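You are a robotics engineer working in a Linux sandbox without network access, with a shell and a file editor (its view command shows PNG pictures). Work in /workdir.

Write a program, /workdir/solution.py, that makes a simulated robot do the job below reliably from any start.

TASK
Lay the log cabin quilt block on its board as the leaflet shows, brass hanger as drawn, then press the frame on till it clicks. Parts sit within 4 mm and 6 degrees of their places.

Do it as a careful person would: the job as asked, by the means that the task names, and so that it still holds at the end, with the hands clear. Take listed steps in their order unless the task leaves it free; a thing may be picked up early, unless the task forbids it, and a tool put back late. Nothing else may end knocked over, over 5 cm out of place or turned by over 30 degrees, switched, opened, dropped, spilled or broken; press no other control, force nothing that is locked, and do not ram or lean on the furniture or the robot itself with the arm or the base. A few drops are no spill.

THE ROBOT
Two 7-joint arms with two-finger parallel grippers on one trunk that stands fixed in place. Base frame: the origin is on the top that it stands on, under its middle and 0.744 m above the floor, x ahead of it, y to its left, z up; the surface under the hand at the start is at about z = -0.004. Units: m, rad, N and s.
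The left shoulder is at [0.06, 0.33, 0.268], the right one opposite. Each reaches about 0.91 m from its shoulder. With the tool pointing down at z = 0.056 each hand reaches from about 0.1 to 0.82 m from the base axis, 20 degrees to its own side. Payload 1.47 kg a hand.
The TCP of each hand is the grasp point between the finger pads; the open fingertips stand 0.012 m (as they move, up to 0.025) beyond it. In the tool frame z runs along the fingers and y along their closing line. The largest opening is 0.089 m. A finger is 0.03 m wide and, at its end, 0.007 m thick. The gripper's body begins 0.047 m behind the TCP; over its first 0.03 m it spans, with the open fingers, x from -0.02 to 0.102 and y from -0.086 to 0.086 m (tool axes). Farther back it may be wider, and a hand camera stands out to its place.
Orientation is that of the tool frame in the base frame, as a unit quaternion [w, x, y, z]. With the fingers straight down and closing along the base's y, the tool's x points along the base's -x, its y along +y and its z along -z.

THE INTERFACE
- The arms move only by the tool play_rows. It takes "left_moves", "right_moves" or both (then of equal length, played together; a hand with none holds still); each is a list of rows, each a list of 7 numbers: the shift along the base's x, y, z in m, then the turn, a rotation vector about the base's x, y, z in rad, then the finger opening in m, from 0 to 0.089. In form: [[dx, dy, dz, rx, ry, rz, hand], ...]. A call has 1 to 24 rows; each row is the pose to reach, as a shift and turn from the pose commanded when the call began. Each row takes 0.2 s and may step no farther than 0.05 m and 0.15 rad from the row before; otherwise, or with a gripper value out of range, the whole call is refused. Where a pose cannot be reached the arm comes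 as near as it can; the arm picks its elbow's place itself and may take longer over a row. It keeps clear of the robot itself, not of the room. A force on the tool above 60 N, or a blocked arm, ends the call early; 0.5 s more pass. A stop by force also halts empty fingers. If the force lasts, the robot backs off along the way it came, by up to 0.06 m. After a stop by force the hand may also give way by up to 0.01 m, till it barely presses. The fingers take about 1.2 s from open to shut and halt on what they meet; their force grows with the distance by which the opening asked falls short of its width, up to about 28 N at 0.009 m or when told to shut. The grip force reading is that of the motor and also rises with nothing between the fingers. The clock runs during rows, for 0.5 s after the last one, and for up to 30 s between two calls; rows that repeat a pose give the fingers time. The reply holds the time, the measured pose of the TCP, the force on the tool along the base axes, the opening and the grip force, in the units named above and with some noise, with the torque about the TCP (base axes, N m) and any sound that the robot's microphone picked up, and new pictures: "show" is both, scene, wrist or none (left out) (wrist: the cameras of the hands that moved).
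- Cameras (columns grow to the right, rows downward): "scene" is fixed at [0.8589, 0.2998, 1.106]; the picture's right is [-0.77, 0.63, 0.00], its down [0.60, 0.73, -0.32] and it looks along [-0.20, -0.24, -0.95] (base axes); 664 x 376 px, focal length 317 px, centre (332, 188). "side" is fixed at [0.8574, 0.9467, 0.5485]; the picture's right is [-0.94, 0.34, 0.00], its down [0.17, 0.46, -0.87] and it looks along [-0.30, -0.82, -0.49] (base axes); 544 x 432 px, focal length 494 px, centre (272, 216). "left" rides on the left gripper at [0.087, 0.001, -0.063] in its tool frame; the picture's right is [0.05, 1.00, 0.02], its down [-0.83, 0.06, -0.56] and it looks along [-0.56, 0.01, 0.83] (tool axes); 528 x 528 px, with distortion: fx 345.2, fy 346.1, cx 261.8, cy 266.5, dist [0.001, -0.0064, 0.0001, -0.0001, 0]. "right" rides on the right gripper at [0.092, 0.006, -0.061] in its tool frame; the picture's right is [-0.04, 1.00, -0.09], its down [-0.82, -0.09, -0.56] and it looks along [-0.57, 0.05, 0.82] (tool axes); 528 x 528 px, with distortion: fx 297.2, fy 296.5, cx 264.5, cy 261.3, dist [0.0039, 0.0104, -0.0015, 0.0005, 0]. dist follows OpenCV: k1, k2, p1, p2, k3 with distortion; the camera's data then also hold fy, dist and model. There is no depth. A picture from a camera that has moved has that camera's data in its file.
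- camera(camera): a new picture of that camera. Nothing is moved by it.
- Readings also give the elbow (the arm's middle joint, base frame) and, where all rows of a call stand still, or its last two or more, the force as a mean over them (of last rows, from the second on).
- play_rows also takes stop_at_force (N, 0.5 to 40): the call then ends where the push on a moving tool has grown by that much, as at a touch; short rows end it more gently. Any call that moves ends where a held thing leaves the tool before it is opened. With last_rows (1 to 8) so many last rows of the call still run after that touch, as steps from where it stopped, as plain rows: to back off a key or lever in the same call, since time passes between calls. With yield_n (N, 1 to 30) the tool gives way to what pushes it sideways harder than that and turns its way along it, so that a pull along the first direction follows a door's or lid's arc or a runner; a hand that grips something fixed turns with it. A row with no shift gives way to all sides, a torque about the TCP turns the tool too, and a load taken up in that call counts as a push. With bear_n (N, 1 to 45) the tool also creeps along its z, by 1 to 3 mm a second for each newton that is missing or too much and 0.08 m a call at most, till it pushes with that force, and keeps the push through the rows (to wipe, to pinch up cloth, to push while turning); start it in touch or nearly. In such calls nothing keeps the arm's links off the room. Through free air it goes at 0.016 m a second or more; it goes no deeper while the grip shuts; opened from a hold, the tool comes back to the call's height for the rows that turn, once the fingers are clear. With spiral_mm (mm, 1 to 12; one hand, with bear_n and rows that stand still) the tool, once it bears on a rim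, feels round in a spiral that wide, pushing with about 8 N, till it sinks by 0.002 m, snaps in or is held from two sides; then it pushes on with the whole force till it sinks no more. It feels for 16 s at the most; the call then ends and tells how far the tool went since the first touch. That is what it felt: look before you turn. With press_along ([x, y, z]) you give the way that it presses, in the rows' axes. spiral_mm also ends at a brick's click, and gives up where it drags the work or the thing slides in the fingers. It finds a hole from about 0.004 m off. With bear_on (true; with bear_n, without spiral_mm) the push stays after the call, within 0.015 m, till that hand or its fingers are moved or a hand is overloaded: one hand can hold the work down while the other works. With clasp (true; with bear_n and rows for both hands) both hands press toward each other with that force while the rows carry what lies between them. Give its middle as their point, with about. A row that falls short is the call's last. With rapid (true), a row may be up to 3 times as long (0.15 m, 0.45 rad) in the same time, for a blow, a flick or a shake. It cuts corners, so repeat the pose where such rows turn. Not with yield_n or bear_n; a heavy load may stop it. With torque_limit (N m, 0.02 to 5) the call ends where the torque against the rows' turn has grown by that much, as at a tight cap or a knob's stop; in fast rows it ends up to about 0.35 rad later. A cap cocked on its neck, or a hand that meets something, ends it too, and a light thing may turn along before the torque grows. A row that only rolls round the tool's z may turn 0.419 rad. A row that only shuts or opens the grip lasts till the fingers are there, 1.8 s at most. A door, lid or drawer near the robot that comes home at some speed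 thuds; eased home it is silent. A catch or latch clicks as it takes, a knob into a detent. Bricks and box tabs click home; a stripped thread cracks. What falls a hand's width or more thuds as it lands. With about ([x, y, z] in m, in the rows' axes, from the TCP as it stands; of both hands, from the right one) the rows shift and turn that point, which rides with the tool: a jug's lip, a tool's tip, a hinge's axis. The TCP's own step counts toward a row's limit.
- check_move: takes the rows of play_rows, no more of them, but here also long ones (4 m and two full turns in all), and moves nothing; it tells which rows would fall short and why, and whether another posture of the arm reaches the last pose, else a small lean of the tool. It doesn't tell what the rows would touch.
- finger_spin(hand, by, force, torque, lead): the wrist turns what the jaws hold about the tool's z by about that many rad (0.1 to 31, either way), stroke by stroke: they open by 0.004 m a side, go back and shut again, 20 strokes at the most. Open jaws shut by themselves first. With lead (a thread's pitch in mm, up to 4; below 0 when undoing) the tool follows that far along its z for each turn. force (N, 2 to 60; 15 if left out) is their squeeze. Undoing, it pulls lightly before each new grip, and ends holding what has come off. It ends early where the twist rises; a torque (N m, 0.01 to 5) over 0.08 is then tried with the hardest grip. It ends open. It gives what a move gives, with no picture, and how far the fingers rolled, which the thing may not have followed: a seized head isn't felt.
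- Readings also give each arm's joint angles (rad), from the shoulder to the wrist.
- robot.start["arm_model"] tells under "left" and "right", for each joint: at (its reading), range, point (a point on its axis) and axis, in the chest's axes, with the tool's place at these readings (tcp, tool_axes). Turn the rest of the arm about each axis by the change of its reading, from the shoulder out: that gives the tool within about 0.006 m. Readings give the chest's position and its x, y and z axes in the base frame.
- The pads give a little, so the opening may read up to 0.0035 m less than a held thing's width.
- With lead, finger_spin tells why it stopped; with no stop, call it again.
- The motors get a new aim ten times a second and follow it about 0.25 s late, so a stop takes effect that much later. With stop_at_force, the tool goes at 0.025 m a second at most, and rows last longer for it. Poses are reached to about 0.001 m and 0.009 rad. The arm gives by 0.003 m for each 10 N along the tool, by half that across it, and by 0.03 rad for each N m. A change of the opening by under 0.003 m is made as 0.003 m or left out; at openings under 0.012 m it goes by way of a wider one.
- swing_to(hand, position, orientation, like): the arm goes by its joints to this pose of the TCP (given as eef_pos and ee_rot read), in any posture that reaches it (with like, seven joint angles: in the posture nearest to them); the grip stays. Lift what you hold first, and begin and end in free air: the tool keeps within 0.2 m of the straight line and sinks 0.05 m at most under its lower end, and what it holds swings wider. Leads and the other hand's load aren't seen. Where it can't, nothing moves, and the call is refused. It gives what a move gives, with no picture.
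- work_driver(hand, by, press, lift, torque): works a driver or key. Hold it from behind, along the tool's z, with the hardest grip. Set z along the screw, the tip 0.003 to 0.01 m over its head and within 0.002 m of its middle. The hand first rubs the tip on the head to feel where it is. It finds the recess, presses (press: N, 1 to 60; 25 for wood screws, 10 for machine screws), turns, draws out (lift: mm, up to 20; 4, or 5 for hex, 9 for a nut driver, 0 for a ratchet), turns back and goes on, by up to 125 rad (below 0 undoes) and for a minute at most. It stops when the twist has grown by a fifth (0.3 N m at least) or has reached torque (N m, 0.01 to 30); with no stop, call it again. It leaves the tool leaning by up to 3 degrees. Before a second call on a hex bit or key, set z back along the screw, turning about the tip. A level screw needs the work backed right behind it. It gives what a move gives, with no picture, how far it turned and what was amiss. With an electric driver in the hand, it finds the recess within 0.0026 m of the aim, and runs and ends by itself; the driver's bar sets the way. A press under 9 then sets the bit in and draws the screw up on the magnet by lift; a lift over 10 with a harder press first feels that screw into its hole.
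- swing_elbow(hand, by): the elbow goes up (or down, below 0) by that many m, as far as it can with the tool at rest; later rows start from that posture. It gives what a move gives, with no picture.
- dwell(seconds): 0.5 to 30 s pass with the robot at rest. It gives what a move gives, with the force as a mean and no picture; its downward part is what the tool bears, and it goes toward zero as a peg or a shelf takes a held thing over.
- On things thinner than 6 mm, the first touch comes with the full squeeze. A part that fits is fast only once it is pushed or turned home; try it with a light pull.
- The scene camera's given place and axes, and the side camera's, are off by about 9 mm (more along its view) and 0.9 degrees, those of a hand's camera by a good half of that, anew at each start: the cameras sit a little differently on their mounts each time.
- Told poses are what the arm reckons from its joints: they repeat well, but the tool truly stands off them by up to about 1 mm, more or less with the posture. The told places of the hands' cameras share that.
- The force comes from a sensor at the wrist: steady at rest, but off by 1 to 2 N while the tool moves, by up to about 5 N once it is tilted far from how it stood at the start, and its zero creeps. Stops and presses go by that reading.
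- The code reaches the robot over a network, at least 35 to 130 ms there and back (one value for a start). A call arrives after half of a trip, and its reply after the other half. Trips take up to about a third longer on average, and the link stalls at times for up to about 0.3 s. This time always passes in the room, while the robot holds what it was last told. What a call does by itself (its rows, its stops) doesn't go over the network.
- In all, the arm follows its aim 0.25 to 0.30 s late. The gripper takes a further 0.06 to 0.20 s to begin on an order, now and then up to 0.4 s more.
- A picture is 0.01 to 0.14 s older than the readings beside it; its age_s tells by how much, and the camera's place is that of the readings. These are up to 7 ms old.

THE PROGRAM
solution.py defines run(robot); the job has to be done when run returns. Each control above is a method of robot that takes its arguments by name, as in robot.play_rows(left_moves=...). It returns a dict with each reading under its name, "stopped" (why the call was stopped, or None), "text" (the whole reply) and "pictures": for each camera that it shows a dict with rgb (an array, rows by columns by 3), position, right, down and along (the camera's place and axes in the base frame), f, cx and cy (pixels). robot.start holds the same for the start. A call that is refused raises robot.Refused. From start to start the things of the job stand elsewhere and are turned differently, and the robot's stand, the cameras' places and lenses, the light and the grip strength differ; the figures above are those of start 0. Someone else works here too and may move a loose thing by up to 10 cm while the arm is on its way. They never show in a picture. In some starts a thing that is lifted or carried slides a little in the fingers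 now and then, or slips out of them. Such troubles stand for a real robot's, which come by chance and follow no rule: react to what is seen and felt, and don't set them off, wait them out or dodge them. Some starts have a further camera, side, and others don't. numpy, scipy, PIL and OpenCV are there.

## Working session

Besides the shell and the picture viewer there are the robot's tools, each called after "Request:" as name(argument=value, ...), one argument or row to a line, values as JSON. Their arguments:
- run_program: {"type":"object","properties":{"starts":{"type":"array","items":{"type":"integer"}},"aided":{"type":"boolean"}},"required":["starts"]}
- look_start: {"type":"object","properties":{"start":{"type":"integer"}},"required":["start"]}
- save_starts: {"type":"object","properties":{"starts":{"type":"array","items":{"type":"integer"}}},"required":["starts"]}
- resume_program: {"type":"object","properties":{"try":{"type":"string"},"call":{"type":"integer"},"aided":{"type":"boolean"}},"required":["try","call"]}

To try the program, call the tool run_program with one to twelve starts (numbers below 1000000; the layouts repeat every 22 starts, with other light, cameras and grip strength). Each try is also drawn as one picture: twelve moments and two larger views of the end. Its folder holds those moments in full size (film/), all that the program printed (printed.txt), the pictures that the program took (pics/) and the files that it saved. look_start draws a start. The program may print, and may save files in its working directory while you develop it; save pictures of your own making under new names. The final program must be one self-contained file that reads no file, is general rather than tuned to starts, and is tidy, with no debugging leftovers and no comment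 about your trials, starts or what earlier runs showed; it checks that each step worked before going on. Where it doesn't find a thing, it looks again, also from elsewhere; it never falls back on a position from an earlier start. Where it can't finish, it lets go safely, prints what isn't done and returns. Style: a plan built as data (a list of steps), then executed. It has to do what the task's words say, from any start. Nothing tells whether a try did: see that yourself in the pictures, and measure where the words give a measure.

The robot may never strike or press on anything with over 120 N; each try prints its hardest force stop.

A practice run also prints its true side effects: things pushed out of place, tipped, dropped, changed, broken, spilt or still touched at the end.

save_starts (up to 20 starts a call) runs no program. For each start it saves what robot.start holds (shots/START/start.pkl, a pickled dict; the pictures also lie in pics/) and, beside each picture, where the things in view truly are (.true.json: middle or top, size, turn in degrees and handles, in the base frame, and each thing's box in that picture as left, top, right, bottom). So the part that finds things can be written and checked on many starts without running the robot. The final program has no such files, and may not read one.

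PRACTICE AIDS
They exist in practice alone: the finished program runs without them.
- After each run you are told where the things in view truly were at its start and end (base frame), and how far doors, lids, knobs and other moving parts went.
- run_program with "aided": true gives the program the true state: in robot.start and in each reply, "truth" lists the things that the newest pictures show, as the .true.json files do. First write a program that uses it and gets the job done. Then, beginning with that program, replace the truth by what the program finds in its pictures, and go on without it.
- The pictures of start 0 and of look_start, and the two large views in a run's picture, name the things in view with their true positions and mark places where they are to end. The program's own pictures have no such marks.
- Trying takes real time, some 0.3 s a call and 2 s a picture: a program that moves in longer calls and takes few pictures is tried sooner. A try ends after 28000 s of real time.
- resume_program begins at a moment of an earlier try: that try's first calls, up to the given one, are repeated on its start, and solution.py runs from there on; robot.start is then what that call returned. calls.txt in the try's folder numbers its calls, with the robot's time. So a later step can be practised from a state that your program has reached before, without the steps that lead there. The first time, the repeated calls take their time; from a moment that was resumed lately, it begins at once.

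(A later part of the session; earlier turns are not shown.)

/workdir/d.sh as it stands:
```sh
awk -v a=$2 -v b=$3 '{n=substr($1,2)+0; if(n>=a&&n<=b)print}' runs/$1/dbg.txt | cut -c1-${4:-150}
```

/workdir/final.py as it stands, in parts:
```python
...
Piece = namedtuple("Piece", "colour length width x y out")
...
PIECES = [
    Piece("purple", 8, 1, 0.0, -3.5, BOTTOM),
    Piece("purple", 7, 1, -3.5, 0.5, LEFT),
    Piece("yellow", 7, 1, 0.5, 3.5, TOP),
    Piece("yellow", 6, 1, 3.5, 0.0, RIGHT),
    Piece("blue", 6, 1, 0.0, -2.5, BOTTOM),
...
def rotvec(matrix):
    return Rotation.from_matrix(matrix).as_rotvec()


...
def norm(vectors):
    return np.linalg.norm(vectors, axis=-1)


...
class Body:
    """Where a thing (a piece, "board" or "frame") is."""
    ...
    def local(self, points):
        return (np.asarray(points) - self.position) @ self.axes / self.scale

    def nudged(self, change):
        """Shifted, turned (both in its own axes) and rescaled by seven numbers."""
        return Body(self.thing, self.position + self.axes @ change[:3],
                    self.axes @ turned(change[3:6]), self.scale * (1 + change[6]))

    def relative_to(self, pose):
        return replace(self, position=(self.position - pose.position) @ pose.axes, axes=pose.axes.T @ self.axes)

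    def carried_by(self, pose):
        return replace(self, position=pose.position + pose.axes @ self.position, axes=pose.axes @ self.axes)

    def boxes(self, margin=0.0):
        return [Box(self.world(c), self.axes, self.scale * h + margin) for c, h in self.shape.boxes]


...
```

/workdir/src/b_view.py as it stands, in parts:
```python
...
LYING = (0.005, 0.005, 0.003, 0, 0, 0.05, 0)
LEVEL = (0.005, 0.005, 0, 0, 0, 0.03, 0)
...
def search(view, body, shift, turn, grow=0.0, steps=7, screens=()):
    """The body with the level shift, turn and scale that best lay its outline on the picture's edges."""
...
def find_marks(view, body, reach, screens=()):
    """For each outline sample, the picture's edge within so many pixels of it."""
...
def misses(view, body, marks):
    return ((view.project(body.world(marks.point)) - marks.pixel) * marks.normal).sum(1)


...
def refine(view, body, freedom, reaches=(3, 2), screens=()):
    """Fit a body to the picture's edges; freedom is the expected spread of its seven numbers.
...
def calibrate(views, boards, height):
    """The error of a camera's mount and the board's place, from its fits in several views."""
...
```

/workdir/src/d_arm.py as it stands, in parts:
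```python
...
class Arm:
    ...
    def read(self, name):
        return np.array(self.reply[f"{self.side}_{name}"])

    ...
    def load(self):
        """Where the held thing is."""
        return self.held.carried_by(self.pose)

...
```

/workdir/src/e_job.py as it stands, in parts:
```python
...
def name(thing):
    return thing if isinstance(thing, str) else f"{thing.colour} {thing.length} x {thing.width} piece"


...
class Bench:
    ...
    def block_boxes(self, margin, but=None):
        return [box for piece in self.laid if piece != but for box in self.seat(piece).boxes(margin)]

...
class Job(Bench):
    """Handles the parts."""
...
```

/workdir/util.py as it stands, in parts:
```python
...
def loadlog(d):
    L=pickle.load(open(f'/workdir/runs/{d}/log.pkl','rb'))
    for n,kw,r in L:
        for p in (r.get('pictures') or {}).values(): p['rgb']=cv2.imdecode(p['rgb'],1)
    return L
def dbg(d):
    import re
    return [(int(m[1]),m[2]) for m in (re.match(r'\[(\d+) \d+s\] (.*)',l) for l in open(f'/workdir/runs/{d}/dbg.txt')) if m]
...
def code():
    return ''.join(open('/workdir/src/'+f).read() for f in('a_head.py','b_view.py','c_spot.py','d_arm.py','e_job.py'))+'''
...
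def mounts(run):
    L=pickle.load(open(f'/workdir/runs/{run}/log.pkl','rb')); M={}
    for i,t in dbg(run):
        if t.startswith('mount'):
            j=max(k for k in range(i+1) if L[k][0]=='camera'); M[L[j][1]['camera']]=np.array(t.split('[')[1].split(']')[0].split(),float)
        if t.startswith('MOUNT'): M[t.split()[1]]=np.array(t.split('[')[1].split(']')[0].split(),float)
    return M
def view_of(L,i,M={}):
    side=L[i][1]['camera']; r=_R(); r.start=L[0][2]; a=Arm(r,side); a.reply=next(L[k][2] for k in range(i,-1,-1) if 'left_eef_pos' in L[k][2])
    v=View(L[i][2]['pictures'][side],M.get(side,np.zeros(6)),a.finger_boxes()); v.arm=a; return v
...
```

View /workdir/v/b.png

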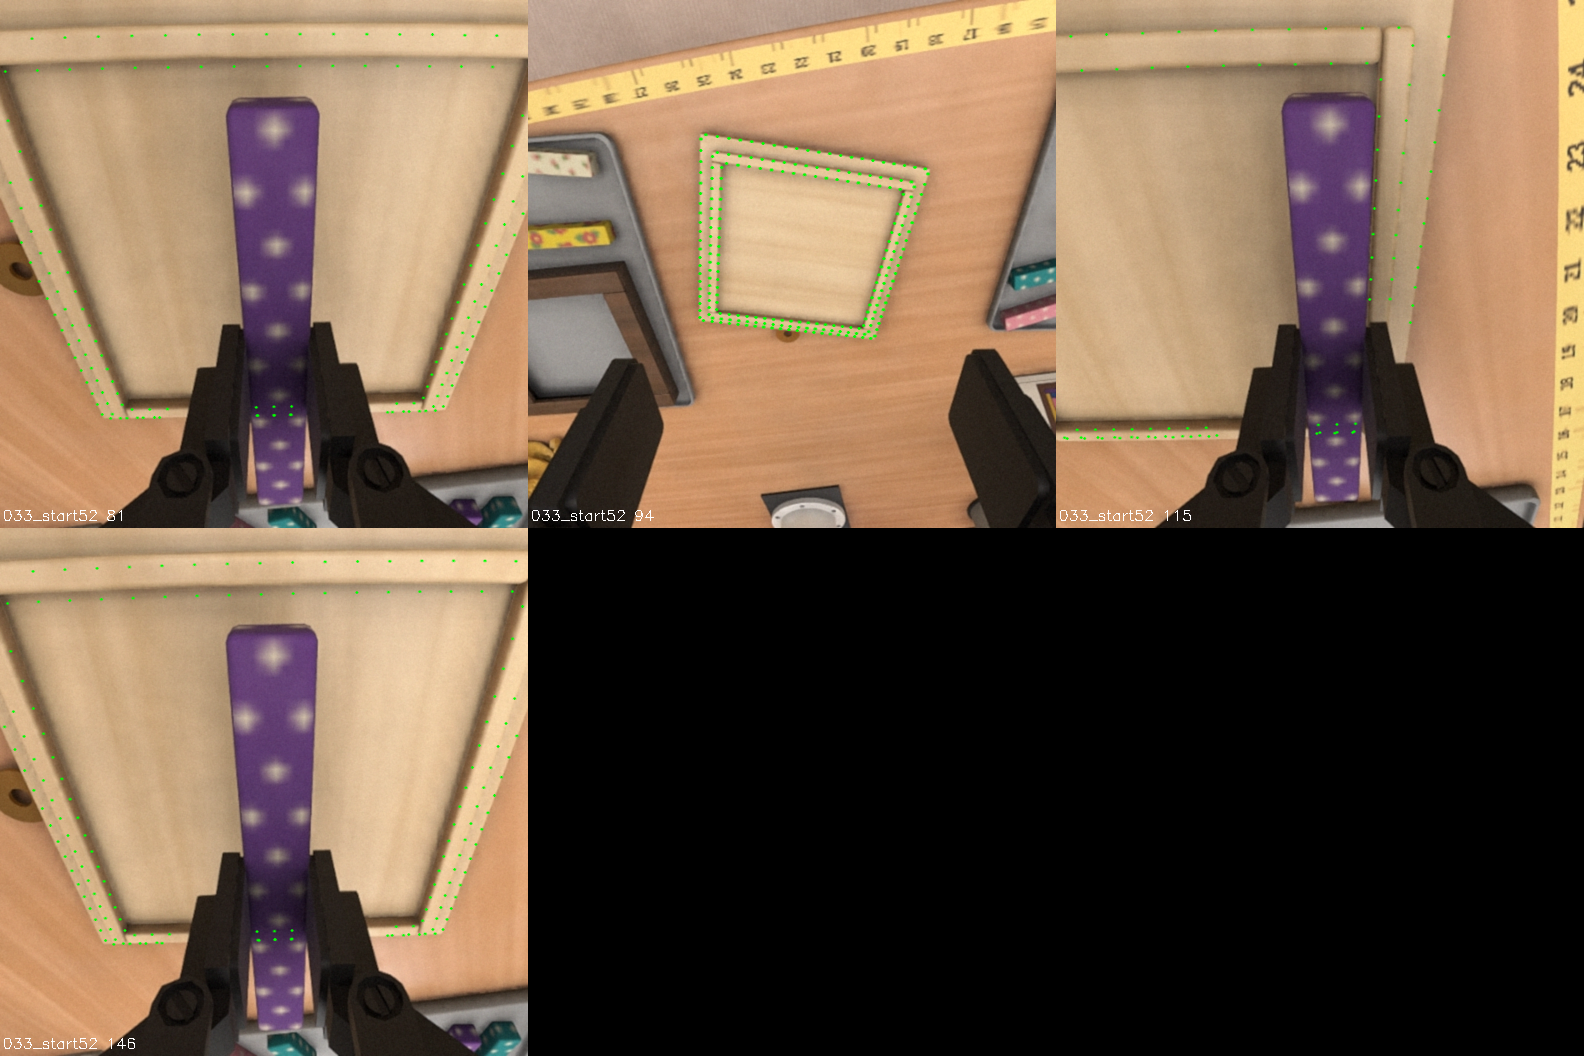

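```bash
cd /workdir && sh d.sh 033_start52 0 59 170 | grep -E "cal|mount"; sh d.sh 033_start46 0 300 170 | grep -E "cal|mount|Couldn|board|piece"; cat t_cal.py; cat util.py
```

```text
[28 41s] cal [0.5743 0.2396 0.0001] 0.95 0.98
[30 43s] cal [ 0.5725  0.2397 -0.0004] 0.95 0.98
[32 47s] cal [0.5766 0.2384 0.0006] 0.94 0.94
[34 50s] cal [ 0.5739  0.234  -0.0003] 0.95 1.0
[36 52s] cal [0.5721 0.2337 0.0006] 0.94 0.99
[38 55s] cal [ 0.5698  0.2344 -0.0007] 0.95 0.99
[42 65s] mount [-0.0026 -0.0019  0.012  -0.0005  0.0013  0.0001] [ 0.573   0.2368 -0.0024] 0.9607161536001074 0.34733144110858055
[49 78s] cal [ 0.5751  0.2396 -0.0024] 0.99 0.97
[51 81s] cal [ 0.5753  0.2389 -0.0028] 1.0 0.84
[53 85s] cal [ 0.576   0.2377 -0.0031] 1.015 0.98
[55 88s] cal [ 0.5748  0.24   -0.0028] 0.99 1.0
[57 90s] cal [ 0.5748  0.2393 -0.0036] 1.01 0.99
[59 93s] cal [ 0.5729  0.2389 -0.0027] 0.99 0.83
[59 93s] mount [-0.0038 -0.0013 -0.0051  0.0006 -0.0021  0.0101] [ 0.5721  0.2365 -0.0024] 0.9568419242286712 0.23287376095910475
[23 28s] board 0.6376426219940186 [0.5718 0.1194 0.    ]
[28 39s] cal [ 0.5754  0.1236 -0.0013] 0.909 0.96
[30 41s] cal [0.5776 0.1302 0.0001] 0.95 0.73
[32 45s] cal [ 0.5841  0.127  -0.    ] 0.94 0.6
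[34 48s] cal [ 0.5784  0.127  -0.0017] 0.909 1.0
[36 51s] cal [0.5792 0.1181 0.0001] 0.94 0.62
[38 53s] cal [ 0.5757  0.1283 -0.0019] 0.9 0.44
[42 64s] mount [ 0.0207 -0.0429  0.0658  0.0091  0.0029  0.0263] [ 0.5762  0.1235 -0.007 ] 0.8579519657695494 0.8809124998867788
[42 64s] Couldn't find the board and its hanger yet: the pictures of the board disagree
[64 96s] board 0.6367076635360718 [0.5766 0.1366 0.    ]
[69 107s] cal [ 0.5754  0.1237 -0.001 ] 0.909 0.96
[71 110s] cal [ 0.5777  0.1303 -0.0001] 0.95 0.73
[73 114s] cal [ 0.5838  0.1271 -0.0002] 0.94 0.59
[75 117s] cal [ 0.5784  0.1269 -0.0017] 0.909 1.0
[77 119s] cal [ 0.5788  0.1182 -0.0002] 0.94 0.78
[79 122s] cal [ 0.5758  0.1285 -0.0018] 0.9 0.45
[83 132s] mount [ 0.0217 -0.0395  0.0644  0.0089  0.0041  0.0249] [ 0.5755  0.1239 -0.0072] 0.8615133978310142 0.9576720592793084
[83 132s] Couldn't find the board and its hanger yet: the pictures of the board disagree
[105 164s] board 0.6393743753433228 [0.5579 0.122  0.    ]
[110 177s] cal [ 0.5751  0.1235 -0.0012] 0.909 0.99
[112 179s] cal [ 0.5774  0.1303 -0.    ] 0.95 0.74
[114 183s] cal [ 0.584   0.1272 -0.    ] 0.94 0.61
[116 186s] cal [0.5787 0.1256 0.001 ] 0.9 1.0
[118 189s] cal [ 0.5789  0.1183 -0.0003] 0.94 0.74
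[120 191s] cal [0.5743 0.1293 0.0004] 0.909 0.4
[124 202s] mount [ 0.0344 -0.0384  0.0575  0.0088  0.0064  0.024 ] [ 0.5762  0.1235 -0.007 ] 0.865829003203442 0.9934847392534153
[124 202s] Couldn't find the board and its hanger yet: the pictures of the board disagree
[146 233s] board 0.5770518779754639 [0.5607 0.1179 0.    ]
[151 243s] cal [ 0.5748  0.1233 -0.0015] 0.909 0.99
[153 246s] cal [ 0.5776  0.1302 -0.0001] 0.95 0.74
[155 249s] cal [ 0.5838  0.1271 -0.0003] 0.94 0.6
[157 252s] cal [ 0.5783  0.1271 -0.0017] 0.909 1.0
[159 255s] cal [ 0.5787  0.1183 -0.0001] 0.94 0.79
[161 258s] cal [ 0.5756  0.1287 -0.0018] 0.9 0.41
[165 268s] mount [ 0.0346 -0.0378  0.0553  0.0082  0.006   0.0253] [ 0.5761  0.1236 -0.0072] 0.8620825172880813 1.0386101446331975
[165 268s] Couldn't find the board and its hanger yet: the pictures of the board disagree
[187 302s] board 0.6383930444717407 [0.5754 0.1364 0.    ]
[192 312s] cal [ 0.5752  0.1237 -0.0011] 0.909 0.98
[194 315s] cal [ 0.5775  0.1302 -0.    ] 0.95 0.76
[196 319s] cal [ 0.584   0.1273 -0.0002] 0.94 0.62
[198 322s] cal [ 0.5785  0.127  -0.0017] 0.909 1.0
[200 324s] cal [ 0.579   0.1184 -0.0004] 0.94 0.77
[202 327s] cal [ 0.5758  0.1286 -0.0019] 0.9 0.45
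[206 338s] mount [ 0.0336 -0.0356  0.0334  0.0085  0.007   0.0244] [ 0.5755  0.1252 -0.0071] 0.8602347182457676 1.1071162837310335
[206 338s] Couldn't find the board and its hanger yet: the pictures of the board disagree
[228 370s] board 0.6053410172462463 [0.5697 0.1095 0.    ]
[233 381s] cal [ 0.592   0.1368 -0.0008] 0.909 0.4
[235 384s] cal [ 0.5774  0.1294 -0.0007] 0.95 0.78
[237 388s] cal [0.5836 0.1269 0.0001] 0.94 0.62
[239 391s] cal [ 0.5784  0.1269 -0.0017] 0.909 1.0
[241 393s] cal [0.5791 0.1178 0.0002] 0.94 0.64
[243 396s] cal [ 0.5758  0.1283 -0.0019] 0.9 0.45
[247 406s] mount [-0.005  -0.0362  0.0492  0.006  -0.0025  0.0236] [ 0.5774  0.1268 -0.0074] 0.8644650928157248 0.40754629236135975
[254 420s] cal [ 0.5799  0.1149 -0.0086] 0.934 0.99
[256 422s] cal [ 0.5849  0.1192 -0.0073] 0.934 1.0
[258 426s] cal [ 0.5717  0.1175 -0.0079] 0.94 0.96
[260 429s] cal [ 0.5684  0.1276 -0.0083] 0.934 1.0
[262 432s] cal [ 0.5741  0.131  -0.0073] 0.934 0.98
[264 434s] cal [ 0.5803  0.1319 -0.0083] 0.934 1.0
[264 434s] mount [ 0.0033  0.0012  0.0063  0.0025 -0.0065 -0.0006] [ 0.5773  0.1234 -0.0074] 0.9217084282545724 0.1708904700656571
[264 434s] purple 8 x 1 piece 0.99 [ 0.5416 -0.2052  0.0016]
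[264 434s] purple 7 x 1 piece 0.97 [ 0.6566  0.4233 -0.0034]
[264 434s] yellow 7 x 1 piece 1.0 [ 0.6006 -0.1475 -0.0135]
[264 434s] yellow 6 x 1 piece 0.95 [ 0.5795 -0.1154  0.0055]
[264 434s] blue 6 x 1 piece 0.56 [0.6729 0.5255 0.0028]
[264 434s] blue 5 x 1 piece 0.95 [ 0.6564 -0.2628  0.0023]
[264 434s] pink 5 x 1 piece 1.0 [ 0.4239 -0.115   0.0016]
[264 434s] pink 4 x 1 piece 0.99 [ 0.4226 -0.277   0.0023]
[264 434s] teal 4 x 1 piece 1.0 [ 0.6773 -0.1279 -0.0067]
[264 434s] teal 3 x 1 piece 1.0 [ 0.7138  0.3726 -0.0042]
[264 434s] cream 3 x 1 piece 0.99 [ 0.4928 -0.0999 -0.0024]
[264 434s] cream 2 x 1 piece 0.82 [ 0.6239  0.5228 -0.0009]
[264 434s] red 2 x 2 piece 0.99 [ 0.5813 -0.2693 -0.0053]
[264 434s] LAY purple 8 x 1 piece
from util import *
import time
exec(''.join(open('src/'+f).read() for f in('a_head.py','b_view.py','c_spot.py','d_arm.py')))
np.set_printoptions(precision=4,suppress=True,linewidth=200)
class R: pass
for run in ('008_start7','008_start30'):
  L=loadlog(run)
  for side in('left','right'):
    V=[];B=[];t0=time.time()
    for i,t in dbg(run):
        if t.startswith('cal '+side):
            r=R(); r.start=L[0][2]; a=Arm(r,side); a.reply=L[i-1][2]; v=View(L[i][2]['pictures'][side],screens=a.finger_boxes())
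            c=np.array(t.split('[')[1].split(']')[0].split(),float)
            b=search(v,spot_square(v,'board',c,.12)[1],.012,.05,.1,5); b,q=refine(v,search(v,b,.003,.01,.02,3),ANYHOW); V.append(v);B.append(b); print(round(q,2),end=' ')
    m,b,e=calibrate(V,B,truth(int(run.split('start')[1]))[1]['block frame']['foot_top_z'][0]-.0037); print(m,b.position,b.scale,e,time.time()-t0); turned_to_hanger(V,b)
import pickle,json,glob,cv2,numpy as np
def load(s):
    d=pickle.load(open(f'/workdir/shots/{s}/start.pkl','rb'))
    T={}
    for f in glob.glob(f'/workdir/shots/{s}/pics/*.true.json'):
        for t in json.load(open(f))['things']:
            T[(t['name'],tuple(t['centre']))]=t
    return d,list(T.values())
def proj(p,X):
    X=np.asarray(X,float); R=np.array([p['right'],p['down'],p['along']])
    c=(X-p['position'])@R.T
    z=np.maximum(c[...,2],1e-3)
    x=c[...,0]/z;y=c[...,1]/z
    if 'dist' in p:
        k1,k2,p1,p2,k3=p['dist']; r=x*x+y*y; g=1+k1*r+k2*r*r+k3*r**3
        x,y=x*g+2*p1*x*y+p2*(r+2*x*x),y*g+p1*(r+2*y*y)+2*p2*x*y
    return np.stack([p['f']*x+p['cx'],p.get('fy',p['f'])*y+p['cy']],-1)
def rect(p,o,a,b,w,h,interp=cv2.INTER_CUBIC):
    j,i=np.meshgrid(np.arange(w),np.arange(h))
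    X=np.asarray(o)+j[...,None]*np.asarray(a)+i[...,None]*np.asarray(b)
    uv=proj(p,X).astype(np.float32)
    return cv2.remap(p['rgb'],uv[...,0],uv[...,1],interp)
def grid(ims,n):
    ims=list(ims)
    while len(ims)%n: ims.append(np.zeros_like(ims[0]))
    return np.vstack([np.hstack(ims[i:i+n]) for i in range(0,len(ims),n)])
def save(name,im): cv2.imwrite('/workdir/v/'+name,np.ascontiguousarray(im[:,:,::-1]) if im.ndim==3 else im)
def truth(s):
    "pieces in PIECES order, board, frame, leaflet"
    T=json.load(open(f'/workdir/shots/{s}/pics/000_scene.true.json'))['things']
    P=[t for t in T if t['name'] in('hearth square','quilt strip')]
    return P[::-1],{t['name']:t for t in load(s)[1]}
def loadlog(d):
    L=pickle.load(open(f'/workdir/runs/{d}/log.pkl','rb'))
    for n,kw,r in L:
        for p in (r.get('pictures') or {}).values(): p['rgb']=cv2.imdecode(p['rgb'],1)
    return L
def dbg(d):
    import re
    return [(int(m[1]),m[2]) for m in (re.match(r'\[(\d+) \d+s\] (.*)',l) for l in open(f'/workdir/runs/{d}/dbg.txt')) if m]
def draw(v,bodies,outline,col=(0,255,0),im=None,k=1):
    im=cv2.resize(v.picture['rgb'],None,fx=k,fy=k,interpolation=cv2.INTER_CUBIC) if im is None else im
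    for b in bodies:
        for p in v.project(b.world(outline(v,b).point)): cv2.circle(im,tuple(np.round(((p+.5)*k-.5)*16).astype(int).tolist()),12,col,-1,cv2.LINE_AA,4)
    return im
def crop(im,p,r,size,label=''):
    c=cv2.resize(cv2.getRectSubPix(im,(2*r,2*r),tuple(map(float,p))),(size,size))
    for th,co in((3,(0,0,0)),(1,(255,255,255))): cv2.putText(c,label,(2,12),0,.4,co,th)
    return c
def code():
    return ''.join(open('/workdir/src/'+f).read() for f in('a_head.py','b_view.py','c_spot.py','d_arm.py','e_job.py'))+'''
np.set_printoptions(precision=4,suppress=True,linewidth=200)
class _R: pass
def mounts(run):
    L=pickle.load(open(f'/workdir/runs/{run}/log.pkl','rb')); M={}
    for i,t in dbg(run):
        if t.startswith('mount'):
            j=max(k for k in range(i+1) if L[k][0]=='camera'); M[L[j][1]['camera']]=np.array(t.split('[')[1].split(']')[0].split(),float)
        if t.startswith('MOUNT'): M[t.split()[1]]=np.array(t.split('[')[1].split(']')[0].split(),float)
    return M
def view_of(L,i,M={}):
    side=L[i][1]['camera']; r=_R(); r.start=L[0][2]; a=Arm(r,side); a.reply=next(L[k][2] for k in range(i,-1,-1) if 'left_eef_pos' in L[k][2])
    v=View(L[i][2]['pictures'][side],M.get(side,np.zeros(6)),a.finger_boxes()); v.arm=a; return v
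'''
```

```bash
cd /workdir && cat > t_cal2.py <<'E'
from util import *
import sys
exec(code())
def truth_board(L):
    for n,kw,r in L:
        for t in (r.get('truth') or []) if r.get('pictures') else []:
            if t['name']=='backing board': return t
if __name__=='__main__':
  for run in sys.argv[1:]:
    L=loadlog(run); t=truth_board(L); print(run,{k:t[k] for k in t if k in('centre','size','yaw','foot_top_z')})
    for s in('left','right'):
        p=L[0][2]['pictures'][s]; print(s,{k:p[k] for k in('f','fy','cx','cy','dist')})
    print([ (i,L[i][2]['pictures'][L[i][1]['camera']].get('age_s')) for i,x in dbg(run) if x.startswith('cal')][:12])
E
python t_cal2.py 033_start52 033_start46 033_start44; for r in runs/03[0-3]_*; do echo $r $(grep " mount" $r/dbg.txt | awk '{printf "%.4f/%.2f ", $(NF-1), $NF}'); done
```

```text
033_start52 {'centre': [0.562, 0.242, 0.006], 'size': [0.192, 0.215, 0.019], 'yaw': 70.0, 'foot_top_z': [-0.004, 0.016]}
left {'f': 370.2, 'fy': 371.5, 'cx': 279.8, 'cy': 272.4, 'dist': array([-0.0258, -0.0042, -0.    ,  0.0004,  0.    ])}
right {'f': 329.5, 'fy': 328.3, 'cx': 248.2, 'cy': 248.2, 'dist': array([-0.0404,  0.01  ,  0.0027,  0.0002,  0.    ])}
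[(28, 0.029), (30, 0.027), (32, 0.042), (34, 0.029), (36, 0.024), (38, 0.033), (49, 0.025), (51, 0.047), (53, 0.051), (55, 0.042), (57, 0.034), (59, 0.036)]
033_start46 {'centre': [0.569, 0.117, 0.002], 'size': [0.185, 0.207, 0.018], 'yaw': 130.0, 'foot_top_z': [-0.007, 0.012]}
left {'f': 326.3, 'fy': 326.2, 'cx': 260.4, 'cy': 264.5, 'dist': array([ 0.0285, -0.0061,  0.0006, -0.0007,  0.    ])}
right {'f': 327.2, 'fy': 327.3, 'cx': 273.9, 'cy': 264.9, 'dist': array([-0.0443,  0.016 , -0.0018,  0.0004,  0.    ])}
[(28, 0.023), (30, 0.051), (32, 0.047), (34, 0.054), (36, 0.049), (38, 0.041), (69, 0.036), (71, 0.045), (73, 0.035), (75, 0.055), (77, 0.05), (79, 0.022)]
033_start44 {'centre': [0.501, 0.002, 0.007], 'size': [0.212, 0.237, 0.021], 'yaw': 93.0, 'foot_top_z': [-0.004, 0.017]}
left {'f': 293.1, 'fy': 292.5, 'cx': 261.0, 'cy': 277.8, 'dist': array([-0.0058,  0.0236,  0.0008,  0.0003,  0.    ])}
right {'f': 306.0, 'fy': 306.8, 'cx': 248.2, 'cy': 261.4, 'dist': array([-0.0095,  0.0044, -0.0014, -0.002 ,  0.    ])}
[(29, 0.04), (31, 0.018), (33, 0.018), (35, 0.036), (37, 0.042), (39, 0.047), (51, 0.035), (53, 0.02), (55, 0.04), (57, 0.035), (59, 0.044), (61, 0.029)]
runs/030_start22 1.0559/0.24 1.0543/0.26
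runs/030_start23 1.0711/0.22 1.0704/0.30
runs/030_start24 0.9201/0.21 0.9196/0.19
runs/030_start25 1.0293/0.23 1.0274/0.30
runs/030_start26 0.9659/0.24 0.9686/0.20
runs/030_start27 0.9665/0.21 0.9644/0.18
runs/030_start28 1.0061/0.27 1.0037/0.20
runs/030_start29 1.0476/0.23 1.0528/0.26
runs/031_start25 1.0293/0.23 1.0279/0.28
runs/031_start27 0.9663/0.21 0.9632/0.19
runs/031_start31 1.0075/0.18 1.0084/0.28
runs/031_start32 0.9653/0.24 0.9628/0.23
runs/031_start33 1.0472/0.24 1.0476/0.24
runs/031_start40 1.0529/0.26 1.0527/0.20
runs/031_start41 0.9369/0.22 0.9409/0.27
runs/031_start47 1.0307/0.26 1.0299/0.24
runs/032_start18 1.0529/0.27 1.0578/0.21
runs/032_start25 1.0295/0.25 1.0282/0.28
runs/032_start27 0.9655/0.23 0.9628/0.23
runs/032_start35 0.9618/0.23 0.9594/0.19
runs/032_start40 1.0544/0.25 1.0540/0.22
runs/032_start45 1.0708/0.21 1.0689/0.23
runs/032_start47 1.0293/0.25 1.0282/0.27
runs/032_start48 0.9696/0.22 0.9677/0.18
runs/033_start34 1.0560/0.22 1.0570/0.28
runs/033_start36 1.0050/0.26 1.0017/0.21
runs/033_start37 1.0183/0.20 1.0170/0.25
runs/033_start38 0.9450/0.29 0.9423/0.23
runs/033_start39 0.9883/0.27 0.9877/0.20
runs/033_start42 0.9518/0.22 0.9498/0.22
runs/033_start43 0.9819/0.22 0.9823/0.24
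runs/033_start44 1.0563/0.22 1.0564/0.23
runs/033_start46 0.8580/0.88 0.8615/0.96 0.8658/0.99 0.8621/1.04 0.8602/1.11 0.8645/0.41 0.9217/0.17
runs/033_start50 1.0027/0.21 1.0038/0.20
runs/033_start51 1.0536/0.25 1.0477/0.19
runs/033_start52 0.9607/0.35 0.9568/0.23
```

```bash
cd /workdir && cat > t_cal3.py <<'E'
from t_cal2 import *
run=sys.argv[1]; L=loadlog(run); F=pickle.load(open(f'runs/{run}/fits.pkl','rb')); M=mounts(run)
idx=[i for i,x in dbg(run) if x.startswith('cal')]
h=float([x for i,x in dbg(run) if x.startswith('mount')][-1].split('[')[2].split(']')[0].split()[2])
for side in('left','right'):
    I=[i for i in idx if L[i][1]['camera']==side][-6:]
    V=[view_of(L,i) for i in I]; B=[[Body(f[1],*f[2:5]) for f in F if f[0]==i][-1] for i in I]
    for it in range(4):
        m,b,e=calibrate(V,B,h); B=[b]*len(V)
        print(side,m,b.position,round(b.scale,4),round(e,3),[round(float(np.median(abs(misses(v,b,find_marks(v,b,3))))),2) for v in V])
    for v,i in zip(V,I):
        c,q=refine(v,b,(.003,.003,.003,.01,.01,.01,0)); print('  ',i,b.local(c.position)*1e3,rotvec(b.axes.T@c.axes)*1e3,round(q,2), v.arm.read('joint angles'))
    if side=='left':
      for i in map(int,sys.argv[2:]):
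        v=view_of(L,i,{side:m})
        for fr in (LEVEL,LYING,(.003,.003,.003,.01,.01,.01,0)):
            c,q=refine(v,b,fr,(8,4,2)); print('  ',i,(c.position-b.position)*1e3,rotvec(c.axes@b.axes.T)*1e3,round(q,2), v.arm.read('joint angles'))
E
python t_cal3.py 033_start52 81 115 146
```

```text
left [-0.0026 -0.0019  0.012  -0.0005  0.0013  0.0001] [ 0.573   0.2368 -0.0024] 0.9607 0.347 [0.44, 0.38, 0.36, 0.3, 0.22, 0.36]
left [-0.0028 -0.0017  0.0121 -0.0006  0.0013  0.0001] [ 0.573   0.2368 -0.0024] 0.9605 0.341 [0.45, 0.37, 0.34, 0.3, 0.23, 0.34]
left [-0.0028 -0.0017  0.0121 -0.0006  0.0013  0.0002] [ 0.573   0.2368 -0.0024] 0.9605 0.337 [0.45, 0.38, 0.35, 0.3, 0.23, 0.34]
left [-0.0028 -0.0017  0.0121 -0.0006  0.0013  0.0002] [ 0.573   0.2368 -0.0024] 0.9605 0.336 [0.45, 0.38, 0.35, 0.3, 0.23, 0.34]
   28 [-0.3586 -0.0064  0.0828] [-2.0746  5.2455  0.1868] 0.98 [ 0.12   0.192 -0.033  1.775  0.005  1.175  1.408]
   30 [0.3004 0.105  0.2418] [-2.7031  5.9117  0.0291] 0.98 [ 0.211  0.302 -0.098  1.864  0.038  0.981  2.224]
   32 [ 0.4343 -0.247   0.2963] [2.0753 2.9441 0.2846] 0.93 [ 0.031  0.241  0.106  2.108 -0.038  0.799  0.485]
   34 [-0.0153 -0.0977 -0.4501] [-0.5299 -1.8228  0.025 ] 1.0 [ 0.042  0.176  0.286  1.862 -0.052  1.112 -0.529]
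   36 [ 0.2552  0.0645 -0.2707] [ 0.0329 -0.3041  0.7585] 0.99 [-0.106  0.3    0.302  1.974 -0.112  0.885 -1.433]
   38 [-0.0266  0.1218 -0.3017] [-0.4158  2.4382  0.7233] 0.99 [-0.094  0.288  0.456  1.737 -0.134  1.15  -2.086]
   81 [0.7841 0.6819 0.    ] [0.    0.    0.385] 0.57 [ 0.728  0.463 -0.604  1.99   0.429  0.819  1.098]
   81 [0.8241 0.6619 0.281 ] [0.    0.    0.914] 0.67 [ 0.728  0.463 -0.604  1.99   0.429  0.819  1.098]
   81 [0.6946 0.5486 0.1575] [-8.1204  0.5903  0.9974] 0.85 [ 0.728  0.463 -0.604  1.99   0.429  0.819  1.098]
   115 [0.6331 0.3772 0.    ] [0.     0.     4.8407] 0.42 [ 0.63   0.651 -0.525  1.716  0.452  0.902  1.124]
   115 [0.2532 0.7927 1.0847] [0.     0.     0.9597] 0.68 [ 0.63   0.651 -0.525  1.716  0.452  0.902  1.124]
   115 [ 0.8214  0.2167 -0.7715] [-22.9194   7.7664  -2.0824] 0.68 [ 0.63   0.651 -0.525  1.716  0.452  0.902  1.124]
   146 [0.3007 0.7214 0.    ] [0.     0.     1.1058] 0.53 [ 0.3    0.389 -0.14   1.998  0.145  0.771  1.288]
   146 [0.4836 0.6519 0.6767] [0.     0.     1.7329] 0.82 [ 0.3    0.389 -0.14   1.998  0.145  0.771  1.288]
   146 [0.4195 0.577  0.5754] [-5.6813  0.6546  1.4626] 0.87 [ 0.3    0.389 -0.14   1.998  0.145  0.771  1.288]
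right [-0.0038 -0.0013 -0.0051  0.0006 -0.0021  0.0101] [ 0.5721  0.2365 -0.0024] 0.9568 0.233 [0.19, 0.31, 0.32, 0.21, 0.26, 0.25]
right [-0.0037 -0.0013 -0.0051  0.0007 -0.002   0.0101] [ 0.5721  0.2365 -0.0024] 0.9568 0.235 [0.19, 0.3, 0.32, 0.2, 0.25, 0.26]
right [-0.0037 -0.0013 -0.0051  0.0007 -0.002   0.0101] [ 0.5721  0.2365 -0.0024] 0.9568 0.235 [0.19, 0.3, 0.32, 0.2, 0.25, 0.26]
right [-0.0037 -0.0013 -0.0051  0.0007 -0.002   0.0101] [ 0.5721  0.2365 -0.0024] 0.9568 0.235 [0.19, 0.3, 0.32, 0.2, 0.25, 0.26]
   49 [-0.0342  0.1779  0.2531] [ 1.0714 -0.7326  0.7301] 0.97 [ 0.862  0.721  0.058  0.991 -0.04   1.428 -1.424]
   51 [ 0.1086 -0.0679 -0.3513] [0.2693 1.2429 0.3848] 0.85 [ 0.768  0.864  0.194  0.984 -0.152  1.306 -2.201]
   53 [-0.0139  0.1146 -0.6941] [-2.7057 12.3685  2.0338] 0.98 [ 0.923  0.937 -0.119  0.993  0.101  1.218 -0.518]
   55 [-0.0036 -0.0511 -0.1536] [ 4.8209  0.6985 -0.6903] 1.0 [ 0.937  0.785 -0.367  0.977  0.255  1.419  0.496]
   57 [ 0.0092 -0.2925 -0.3379] [ 7.767  -0.4261 -0.5979] 0.99 [ 1.065  0.951 -0.44   0.97   0.37   1.292  1.353]
   59 [ 0.0991 -0.0062  0.1532] [ 2.2647 -0.2969 -0.6908] 0.83 [ 1.07   0.834 -0.63   0.974  0.457  1.454  2.021]
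```

```bash
cd /workdir && nproc && cat runs/03[0-3]_*/dbg.txt | grep "\] cal" | awk '{print int($NF*10)/10}' | sort | uniq -c | tr '\n' ';'; echo; for r in runs/03[0-3]_*; do echo -n "$(basename $r | cut -c10-):$(grep "   board \[" $r/dbg.txt | grep -v ", " | sed 's/.*board \[\([0-9.]*\)\].*/\1/' | sort -n | head -3 | tr '\n' ' ')| "; done; cat > t_fol.py <<'E'
from t_cal2 import *
from multiprocessing import Pool
def one(run):
    L=loadlog(run); F=pickle.load(open(f'runs/{run}/fits.pkl','rb')); M=mounts(run); out=[]; rng=np.random.default_rng(0)
    sc=np.mean([float(x.split()[-2]) for i,x in dbg(run) if x.startswith('mount')][-2:])
    names=[name(p) for p in PIECES]; k=0; r=_R(); r.start=L[0][2]; J=Job(r)
    for i,x in dbg(run):
        if x.startswith('LAY') and x[4:] in names: k=names.index(x[4:])
        if x.startswith('   held') and k<13:
            f=[f for f in F if f[0]==i][-1]
            if f[1]!='frame': held=Body(Piece(*f[1]),*f[2:5]).relative_to(view_of(L,i).arm.pose)
        if x.startswith('   board') and ',' not in x.split(']')[0]:
            f=[f for f in F if f[0]==i and f[1]=='board'][-1]; v=view_of(L,i,M); J.laid=PIECES[:k]
            row=[k]; 
            for s,fr in ((f[4],LEVEL),(sc,LEVEL),(sc,(.005,.005,.001,0,0,.03,0))):
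                J.board=Body('board',f[6],f[7],s); b,q=refine(v,J.board,fr,(6,3,2),held.carried_by(v.arm.pose).boxes(.002)+J.block_boxes(.002))
                a=rng.uniform(0,7); J.board=Body('board',f[2],f[3],s).nudged(np.r_[rng.uniform(.004,.03)*np.array([np.cos(a),np.sin(a)]),0,0,0,rng.normal()*.03,0])
                c,w=refine(v,J.board,fr,(6,3,2),held.carried_by(v.arm.pose).boxes(.002)+J.block_boxes(.002))
                row+=[q,norm((b.position-f[2])[:2])*1e3,(b.position-f[2])[2]*1e3,w*(norm((c.position-f[2])[:2])>.003)]
            out.append(row)
    return out
if __name__=='__main__':
    runs=[r.split('/')[1] for r in sorted(glob.glob('runs/03[23]_*')) if 'start46' not in r]
    R=Pool(4).map(one,runs); A=np.array(sum(R,[])); print(len(A))
    for j in range(3):
        c=A[:,1+4*j:5+4*j]; print('share',np.percentile(c[:,0],[0,.5,1,3,10,50]),'dxy',np.percentile(c[:,1],[50,90,99]),'dz',np.percentile(c[:,2],[1,50,99]),'false',np.percentile(c[:,3],[50,90,97,99,100]))
    print(np.array(R[-1])[:,[1,5,9]].T.round(2))
E
time python t_fol.py
```

```text
2
      1 0.2;     11 0.4;      2 0.5;     11 0.6;     17 0.7;     54 0.8;    271 0.9;     93 1;
22:0.7 0.77 0.8 | 23:0.57 0.58 0.76 | 24:0.84 0.86 0.89 | 25:0.55 0.59 | 26:0.63 0.77 0.79 | 27:0.81 0.86 0.87 | 28:0.35 0.49 0.52 | 29:0.01 0.51 0.52 | 25:0.51 0.6 0.61 | 27:0.56 0.63 0.67 | 31:0.16 0.78 0.8 | 32:0.6 0.71 0.76 | 33:0.6 0.61 0.63 | 40:0.79 0.94 | 41:0.39 0.53 0.53 | 47:0.55 0.64 0.78 | 18:0.38 0.57 0.63 | 25:0.55 0.55 0.58 | 27:0.7 0.73 0.87 | 35:0.53 0.58 0.6 | 40:0.62 0.74 0.77 | 45:0.55 0.65 0.68 | 47:0.61 0.74 0.75 | 48:0.76 0.79 0.8 | 34:0.81 0.86 0.87 | 36:0.5 0.52 0.65 | 37:0.48 0.57 0.58 | 38:0.62 0.64 0.64 | 39:0.71 0.9 0.91 | 42:0.78 0.78 0.87 | 43:0.72 0.74 0.75 | 44:0.73 0.77 0.85 | 46:0.03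 | 50:0.79 0.86 0.91 | 51:0.5 0.54 0.63 | 52:0.19 0.32 0.36 | multiprocessing.pool.RemoteTraceback: 
"""
Traceback (most recent call last):
  File "/workdir/t_fol.py", line 6, in one
    names=[name(p) for p in PIECES]; k=0; r=_R(); r.start=L[0][2]; J=Job(r)
                                            ^^
NameError: name '_R' is not defined
"""

The above exception was the direct cause of the following exception:

Traceback (most recent call last):
  File "/workdir/t_fol.py", line 24, in <module>
    R=Pool(4).map(one,runs); A=np.array(sum(R,[])); print(len(A))
NameError: name '_R' is not defined

real	0m7.281s
user	0m12.354s
sys	0m1.067s
```

```bash
cd /workdir && sed -i '1a from t_cal2 import _R' t_fol.py && sed -i 's/Pool(4)/Pool(2)/' t_fol.py && time OMP_NUM_THREADS=1 python t_fol.py
```

```text
491
share [0.2172 0.3577 0.3661 0.5018 0.6437 0.9656] dxy [0.0412 0.0703 0.2314] dz [0. 0. 0.] false [0.1713 0.4432 0.538  0.6743 1.    ]
share [0.2994 0.3412 0.37   0.553  0.6769 0.9722] dxy [0.1102 0.3502 1.5067] dz [0. 0. 0.] false [0.0995 0.3766 0.5179 0.6229 0.6894]
share [0.2562 0.5365 0.6155 0.6815 0.7625 0.9851] dxy [0.2153 0.9182 2.4211] dz [-2.0083  0.1219  1.8094] false [0.1339 0.436  0.5444 0.7472 0.9415]
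[[0.38 0.53 0.37 0.37 0.37 0.36 0.37 0.37 0.36 0.5  0.32 0.22 0.37 0.51 0.51 0.37]
 [0.38 0.64 0.37 0.33 0.53 0.55 0.39 0.53 0.36 0.63 0.3  0.37 0.39 0.61 0.63 0.35]
 [0.55 0.9  0.87 0.94 0.92 0.94 0.98 0.86 0.92 0.88 0.76 0.9  0.87 0.92 0.9  0.73]]
real	0m46.746s
user	1m27.810s
sys	0m0.721s
```

```bash
cd /workdir && cat > t_fol2.py <<'E'
from t_cal2 import *
from t_cal2 import _R
from multiprocessing import Pool
def one(run):
    L=loadlog(run); F=pickle.load(open(f'runs/{run}/fits.pkl','rb')); M=mounts(run); out=[]
    sc=np.mean([float(x.split()[-2]) for i,x in dbg(run) if x.startswith('mount')][-2:])
    names=[name(p) for p in PIECES]; k=0; r=_R(); r.start=L[0][2]; J=Job(r)
    for i,x in dbg(run):
        if x.startswith('LAY') and x[4:] in names: k=names.index(x[4:])
        if x.startswith('   held') and k<13:
            f=[f for f in F if f[0]==i][-1]
            if f[1]!='frame': held=Body(Piece(*f[1]),*f[2:5]).relative_to(view_of(L,i).arm.pose)
        if x.startswith('   board') and ',' not in x.split(']')[0]: last=i
        if x.startswith('   pushed') and k<12:
            f=[f for f in F if f[0]==last and f[1]=='board'][-1]; v=view_of(L,last,M); J.laid=PIECES[:k]
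            t=float(x.split()[-1]); row=[k,t]; fw=np.cross(Z,f[3]@PIECES[k].out)
            for s,fr in ((sc,LEVEL),(sc,(.005,.005,.001,0,0,.03,0)),(sc,(.005,.005,.0002,0,0,.03,0))):
                J.board=Body('board',f[6],f[7],s); b,q=refine(v,J.board,fr,(6,3,2),held.carried_by(v.arm.pose).boxes(.002)+J.block_boxes(.002))
                row+=[t-(b.position-f[2])@fw*1e3,q]
            out.append(row)
    return out
if __name__=='__main__':
    runs=[r.split('/')[1] for r in sorted(glob.glob('runs/03[0123]_*')) if 'start46' not in r]
    R=Pool(2).map(one,runs); A=np.array(sum(R,[])); print(len(A))
    for sel in (A[:,0]<4,A[:,0]>=4):
        for j in (1,2,4,6): print(j,A[sel,j].std().round(3),np.percentile(A[sel,j],[0,5,50,95,100]), j>1 and np.percentile(A[sel,j+1],[0,2,10]))
E
time OMP_NUM_THREADS=1 python t_fol2.py
```

```text
373
1 0.646 [-1.43   -0.53    0.515   1.5885  2.01  ] False
2 0.677 [-1.2222 -0.5265  0.4529  1.5734  1.8456] [0.353  0.5252 0.6537]
4 0.974 [-1.826  -0.6766  0.5367  2.3956  4.1804] [0.5249 0.6349 0.7274]
6 0.682 [-1.2375 -0.5932  0.4344  1.655   1.8593] [0.4612 0.6026 0.6949]
1 0.642 [-1.55 -0.96  0.15  1.21  1.67] False
2 0.633 [-1.5856 -0.9144  0.0972  1.2004  1.6219] [0.5238 0.6316 0.7865]
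4 0.708 [-2.0638 -0.8902  0.0916  1.3051  2.8881] [0.2562 0.6655 0.801 ]
6 0.632 [-1.618  -0.9073  0.0942  1.1992  1.6216] [0.5238 0.6316 0.801 ]
real	0m35.730s
user	1m1.881s
sys	0m1.476s
```

```bash
cd /workdir && cat > margins.py <<'E'
import glob,re,sys,numpy as np
np.set_printoptions(precision=2,suppress=True,linewidth=200)
P={'board0':r'\] board ([\d.]+)','look':r'   board \[([\d.]+), ','close':r'   close \w+ ([\d.]+)','hover':r'   hover [\d.]+ (-?[\d.]+)','laid':r'   laid ([\d.]+)','-fabric':r'fabric ([\d.]+)','carried':r'carried ([\d.]+)','frame':r'   frame ([\d.]+)','-bar':r'   bar (-?[\d.]+)','-felt':r'felt (-?[\d.]+)','felt':r'felt (-?[\d.]+)','slip':r'slip \[ ?0  ?0\] ([\d.]+)','-spot':r'spot ([\d.]+)','-down':r'down (-?[\d.]+) '}
for k,p in P.items():
    V=[(float(m[1]),r[5:8]+'/'+r.split('start')[1].split('/')[0]+':'+l.split()[0][1:]) for r in sorted(glob.glob(f'runs/{sys.argv[1]}_*/dbg.txt')) if '033_start46' not in r for l in open(r) for m in [re.search(p,l)] if m]
    V.sort(reverse=k[0]=='-'); print(k,len(V),'med',V[len(V)//2][0],' '.join(f'{a:.2f}@{b}' for a,b in V[:8]))
E
python margins.py "03[0-3]"; grep -h hanger runs/03[0-3]_*/dbg.txt | grep -v Could | sed 's/.*hanger \[//; s/\]//' | python -c "
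import sys,numpy as np
A=np.sort(np.loadtxt(sys.stdin),1); r=A[:,3]/(1.5*A[:,2]+.02); print(np.sort(r)[:6].round(2))"; grep -h "slip" runs/03[23]_*/dbg.txt | grep -v "\[0 0\]" | sed 's/.*slip//' | tr '\n' ';'
```

```text
board0 35 med 1.0558079481124878 0.68@033/38:24 0.68@030/24:24 0.89@032/27:23 0.89@031/27:23 0.90@031/41:23 0.90@033/52:23 0.91@030/27:23 0.95@033/43:23
look 476 med 0.89 0.11@031/41:613 0.11@032/35:851 0.11@032/48:599 0.11@033/34:756 0.13@030/26:704 0.15@032/45:724 0.15@033/51:588 0.19@033/42:602
close 657 med 1.0 0.20@031/47:686 0.21@031/47:746 0.22@031/47:544 0.25@031/47:574 0.25@031/47:716 0.26@031/25:600 0.28@032/35:425 0.30@031/25:408
hover 621 med 2.6 -3.31@031/47:432 -1.20@031/47:335 -0.80@030/28:71 -0.48@031/25:362 -0.46@033/38:74 -0.13@030/22:72 0.16@031/25:338 0.29@031/41:337
laid 773 med 0.75 0.26@032/47:882 0.29@030/23:715 0.29@032/48:592 0.34@030/27:255 0.34@030/29:662 0.34@030/29:662 0.34@031/31:222 0.34@032/45:726
-fabric 926 med 1.3 12.20@030/26:724 4.70@031/25:338 4.00@031/47:335 3.80@033/36:572 3.60@032/18:738 3.60@031/25:362 3.50@032/18:734 3.40@032/40:702
carried 31 med 0.93 0.24@031/41:764 0.30@032/40:731 0.52@032/47:900 0.53@032/25:913 0.61@033/39:613 0.63@033/44:605 0.72@030/23:733 0.76@033/38:710
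frame 59 med 0.67 0.43@032/25:953 0.47@032/47:928 0.50@032/40:764 0.50@033/50:797 0.53@033/50:816 0.55@030/28:795 0.55@032/35:880 0.55@032/35:899
-bar 116 med 1.26 2.56@030/29:695 2.46@030/29:707 2.46@030/29:699 2.41@030/29:703 1.95@032/35:896 1.86@033/51:623 1.81@033/51:631 1.81@030/22:750
-felt 404 med -0.08 7.68@031/41:319 3.71@031/25:324 1.68@033/50:91 1.58@033/50:620 1.58@033/50:448 1.46@033/50:299 1.44@033/50:755 1.38@033/50:518
felt 404 med -0.08 -1.52@033/44:374 -1.46@033/44:336 -1.39@033/44:414 -1.36@033/44:260 -1.29@033/44:298 -1.26@033/44:95 -1.19@031/31:135 -1.19@033/44:572
slip 739 med 0.95 0.49@033/34:665 0.51@031/41:600 0.57@033/43:283 0.59@033/43:281 0.61@033/36:510 0.65@030/22:641 0.65@030/22:643 0.65@031/41:402
-spot 77 med 0.022 0.07@032/25:117 0.06@030/23:88 0.06@030/23:281 0.05@032/45:87 0.05@030/23:498 0.05@030/23:429 0.05@032/45:277 0.05@031/47:359
-down 541 med 7.63 16.85@033/50:331 15.25@033/50:329 14.34@031/27:478 14.30@033/44:210 14.11@030/23:174 14.06@031/31:126 14.03@033/37:448 14.01@030/23:172
[1.48 2.79 3.24 3.25 3.44 3.87]
 [-1 -6] 0.93 0.08; [ 0 -1] 0.69 0.68; [ 0 -1] 0.66 0.65; [ -3 -16] 0.86 -0.06; [ 0 -3] 0.94 0.44; [-1  0] 0.69 0.67; [-1 -1] 0.68 0.66; [ 0 -1] 0.77 0.76; [ 0 -1] 0.79 0.76; [ 0 -1] 0.81 0.78; [ 0 -1] 0.81 0.8; [1 0] 0.83 0.82; [1 0] 0.82 0.81; [ 0 -1] 0.78 0.74; [ 0 -1] 0.8 0.77; [ 1 -7] 0.97 -0.0; [ 0 -6] 0.94 0.06; [ 0 -6] 0.92 -0.09; [ 0 -3] 0.94 0.64; [ 0 -3] 0.94 0.65; [ 0 -1] 0.76 0.73; [ 1 -1] 0.65 0.63; [-1 -3] 0.72 0.49; [ 0 -3] 0.73 0.48; [ 0 -7] 0.91 -0.09; [1 0] 0.86 0.86; [1 0] 0.62 0.61; [1 0] 0.6 0.59; [ 0 -4] 0.97 0.38; [ 0 -5] 0.69 0.22; [ 1 -4] 0.73 0.34; [-1 -1] 0.62 0.59; [-1 -1] 0.59 0.55; [1 0] 0.79 0.79; [ 0 -1] 0.75 0.71; [ 0 -1] 0.79 0.78; [ 0 -2] 0.62 0.52; [ 0 -2] 0.64 0.51; [ 0 -1] 0.81 0.81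; [ 0 -1] 0.47 0.47; [ 0 -1] 0.82 0.82; [ 0 -1] 0.8 0.78; [ 0 -1] 0.61 0.61; [ 0 -1] 0.75 0.74; [ 0 -1] 0.72 0.71; [ 0 -1] 0.73 0.72; [-1  0] 0.7 0.7; [1 8] 0.39 0.17; [1 7] 0.39 0.14; [4 7] 0.37 0.16; [ 0 -1] 0.38 0.32; [ 0 -1] 0.37 0.32; [ 0 -1] 0.8 0.78; [ 0 -1] 0.62 0.6; [ 0 -1] 0.66 0.63; [ 0 -1] 0.89 0.88; [ 0 -1] 0.87 0.86; [ 1 -1] 0.62 0.59; [1 0] 0.65 0.65; [1 0] 0.82 0.82; [ 1 -2] 0.39 0.23; [3 8] 0.43 0.13; [-2  6] 0.43 0.23; [-4  8] 0.41 0.24; [-2  6] 0.38 0.24; [ 0 -2] 0.37 0.22; [ 0 -3] 0.93 0.64; [ 0 -3] 0.94 0.65; [ 0 -1] 0.81 0.81; [ 0 -7] 0.92 -0.14; [  0 -10] 0.9 -0.11; [ 0 -3] 0.93 0.63; [ 0 -3] 0.86 0.46; [  0 -10] 0.93 -0.11; [-1 -4] 0.89 0.2; [ 0 -4] 0.69 0.42; [ 0 -1] 0.7 0.64; [ 0 -1] 0.73 0.68; [ -1 -14] 0.73 -0.19; [ 0 -1] 0.84 0.84; [ 0 -1] 0.8 0.8; [-1  0] 0.76 0.76; [-1  0] 0.72 0.71; [-1  0] 0.71 0.71;
```

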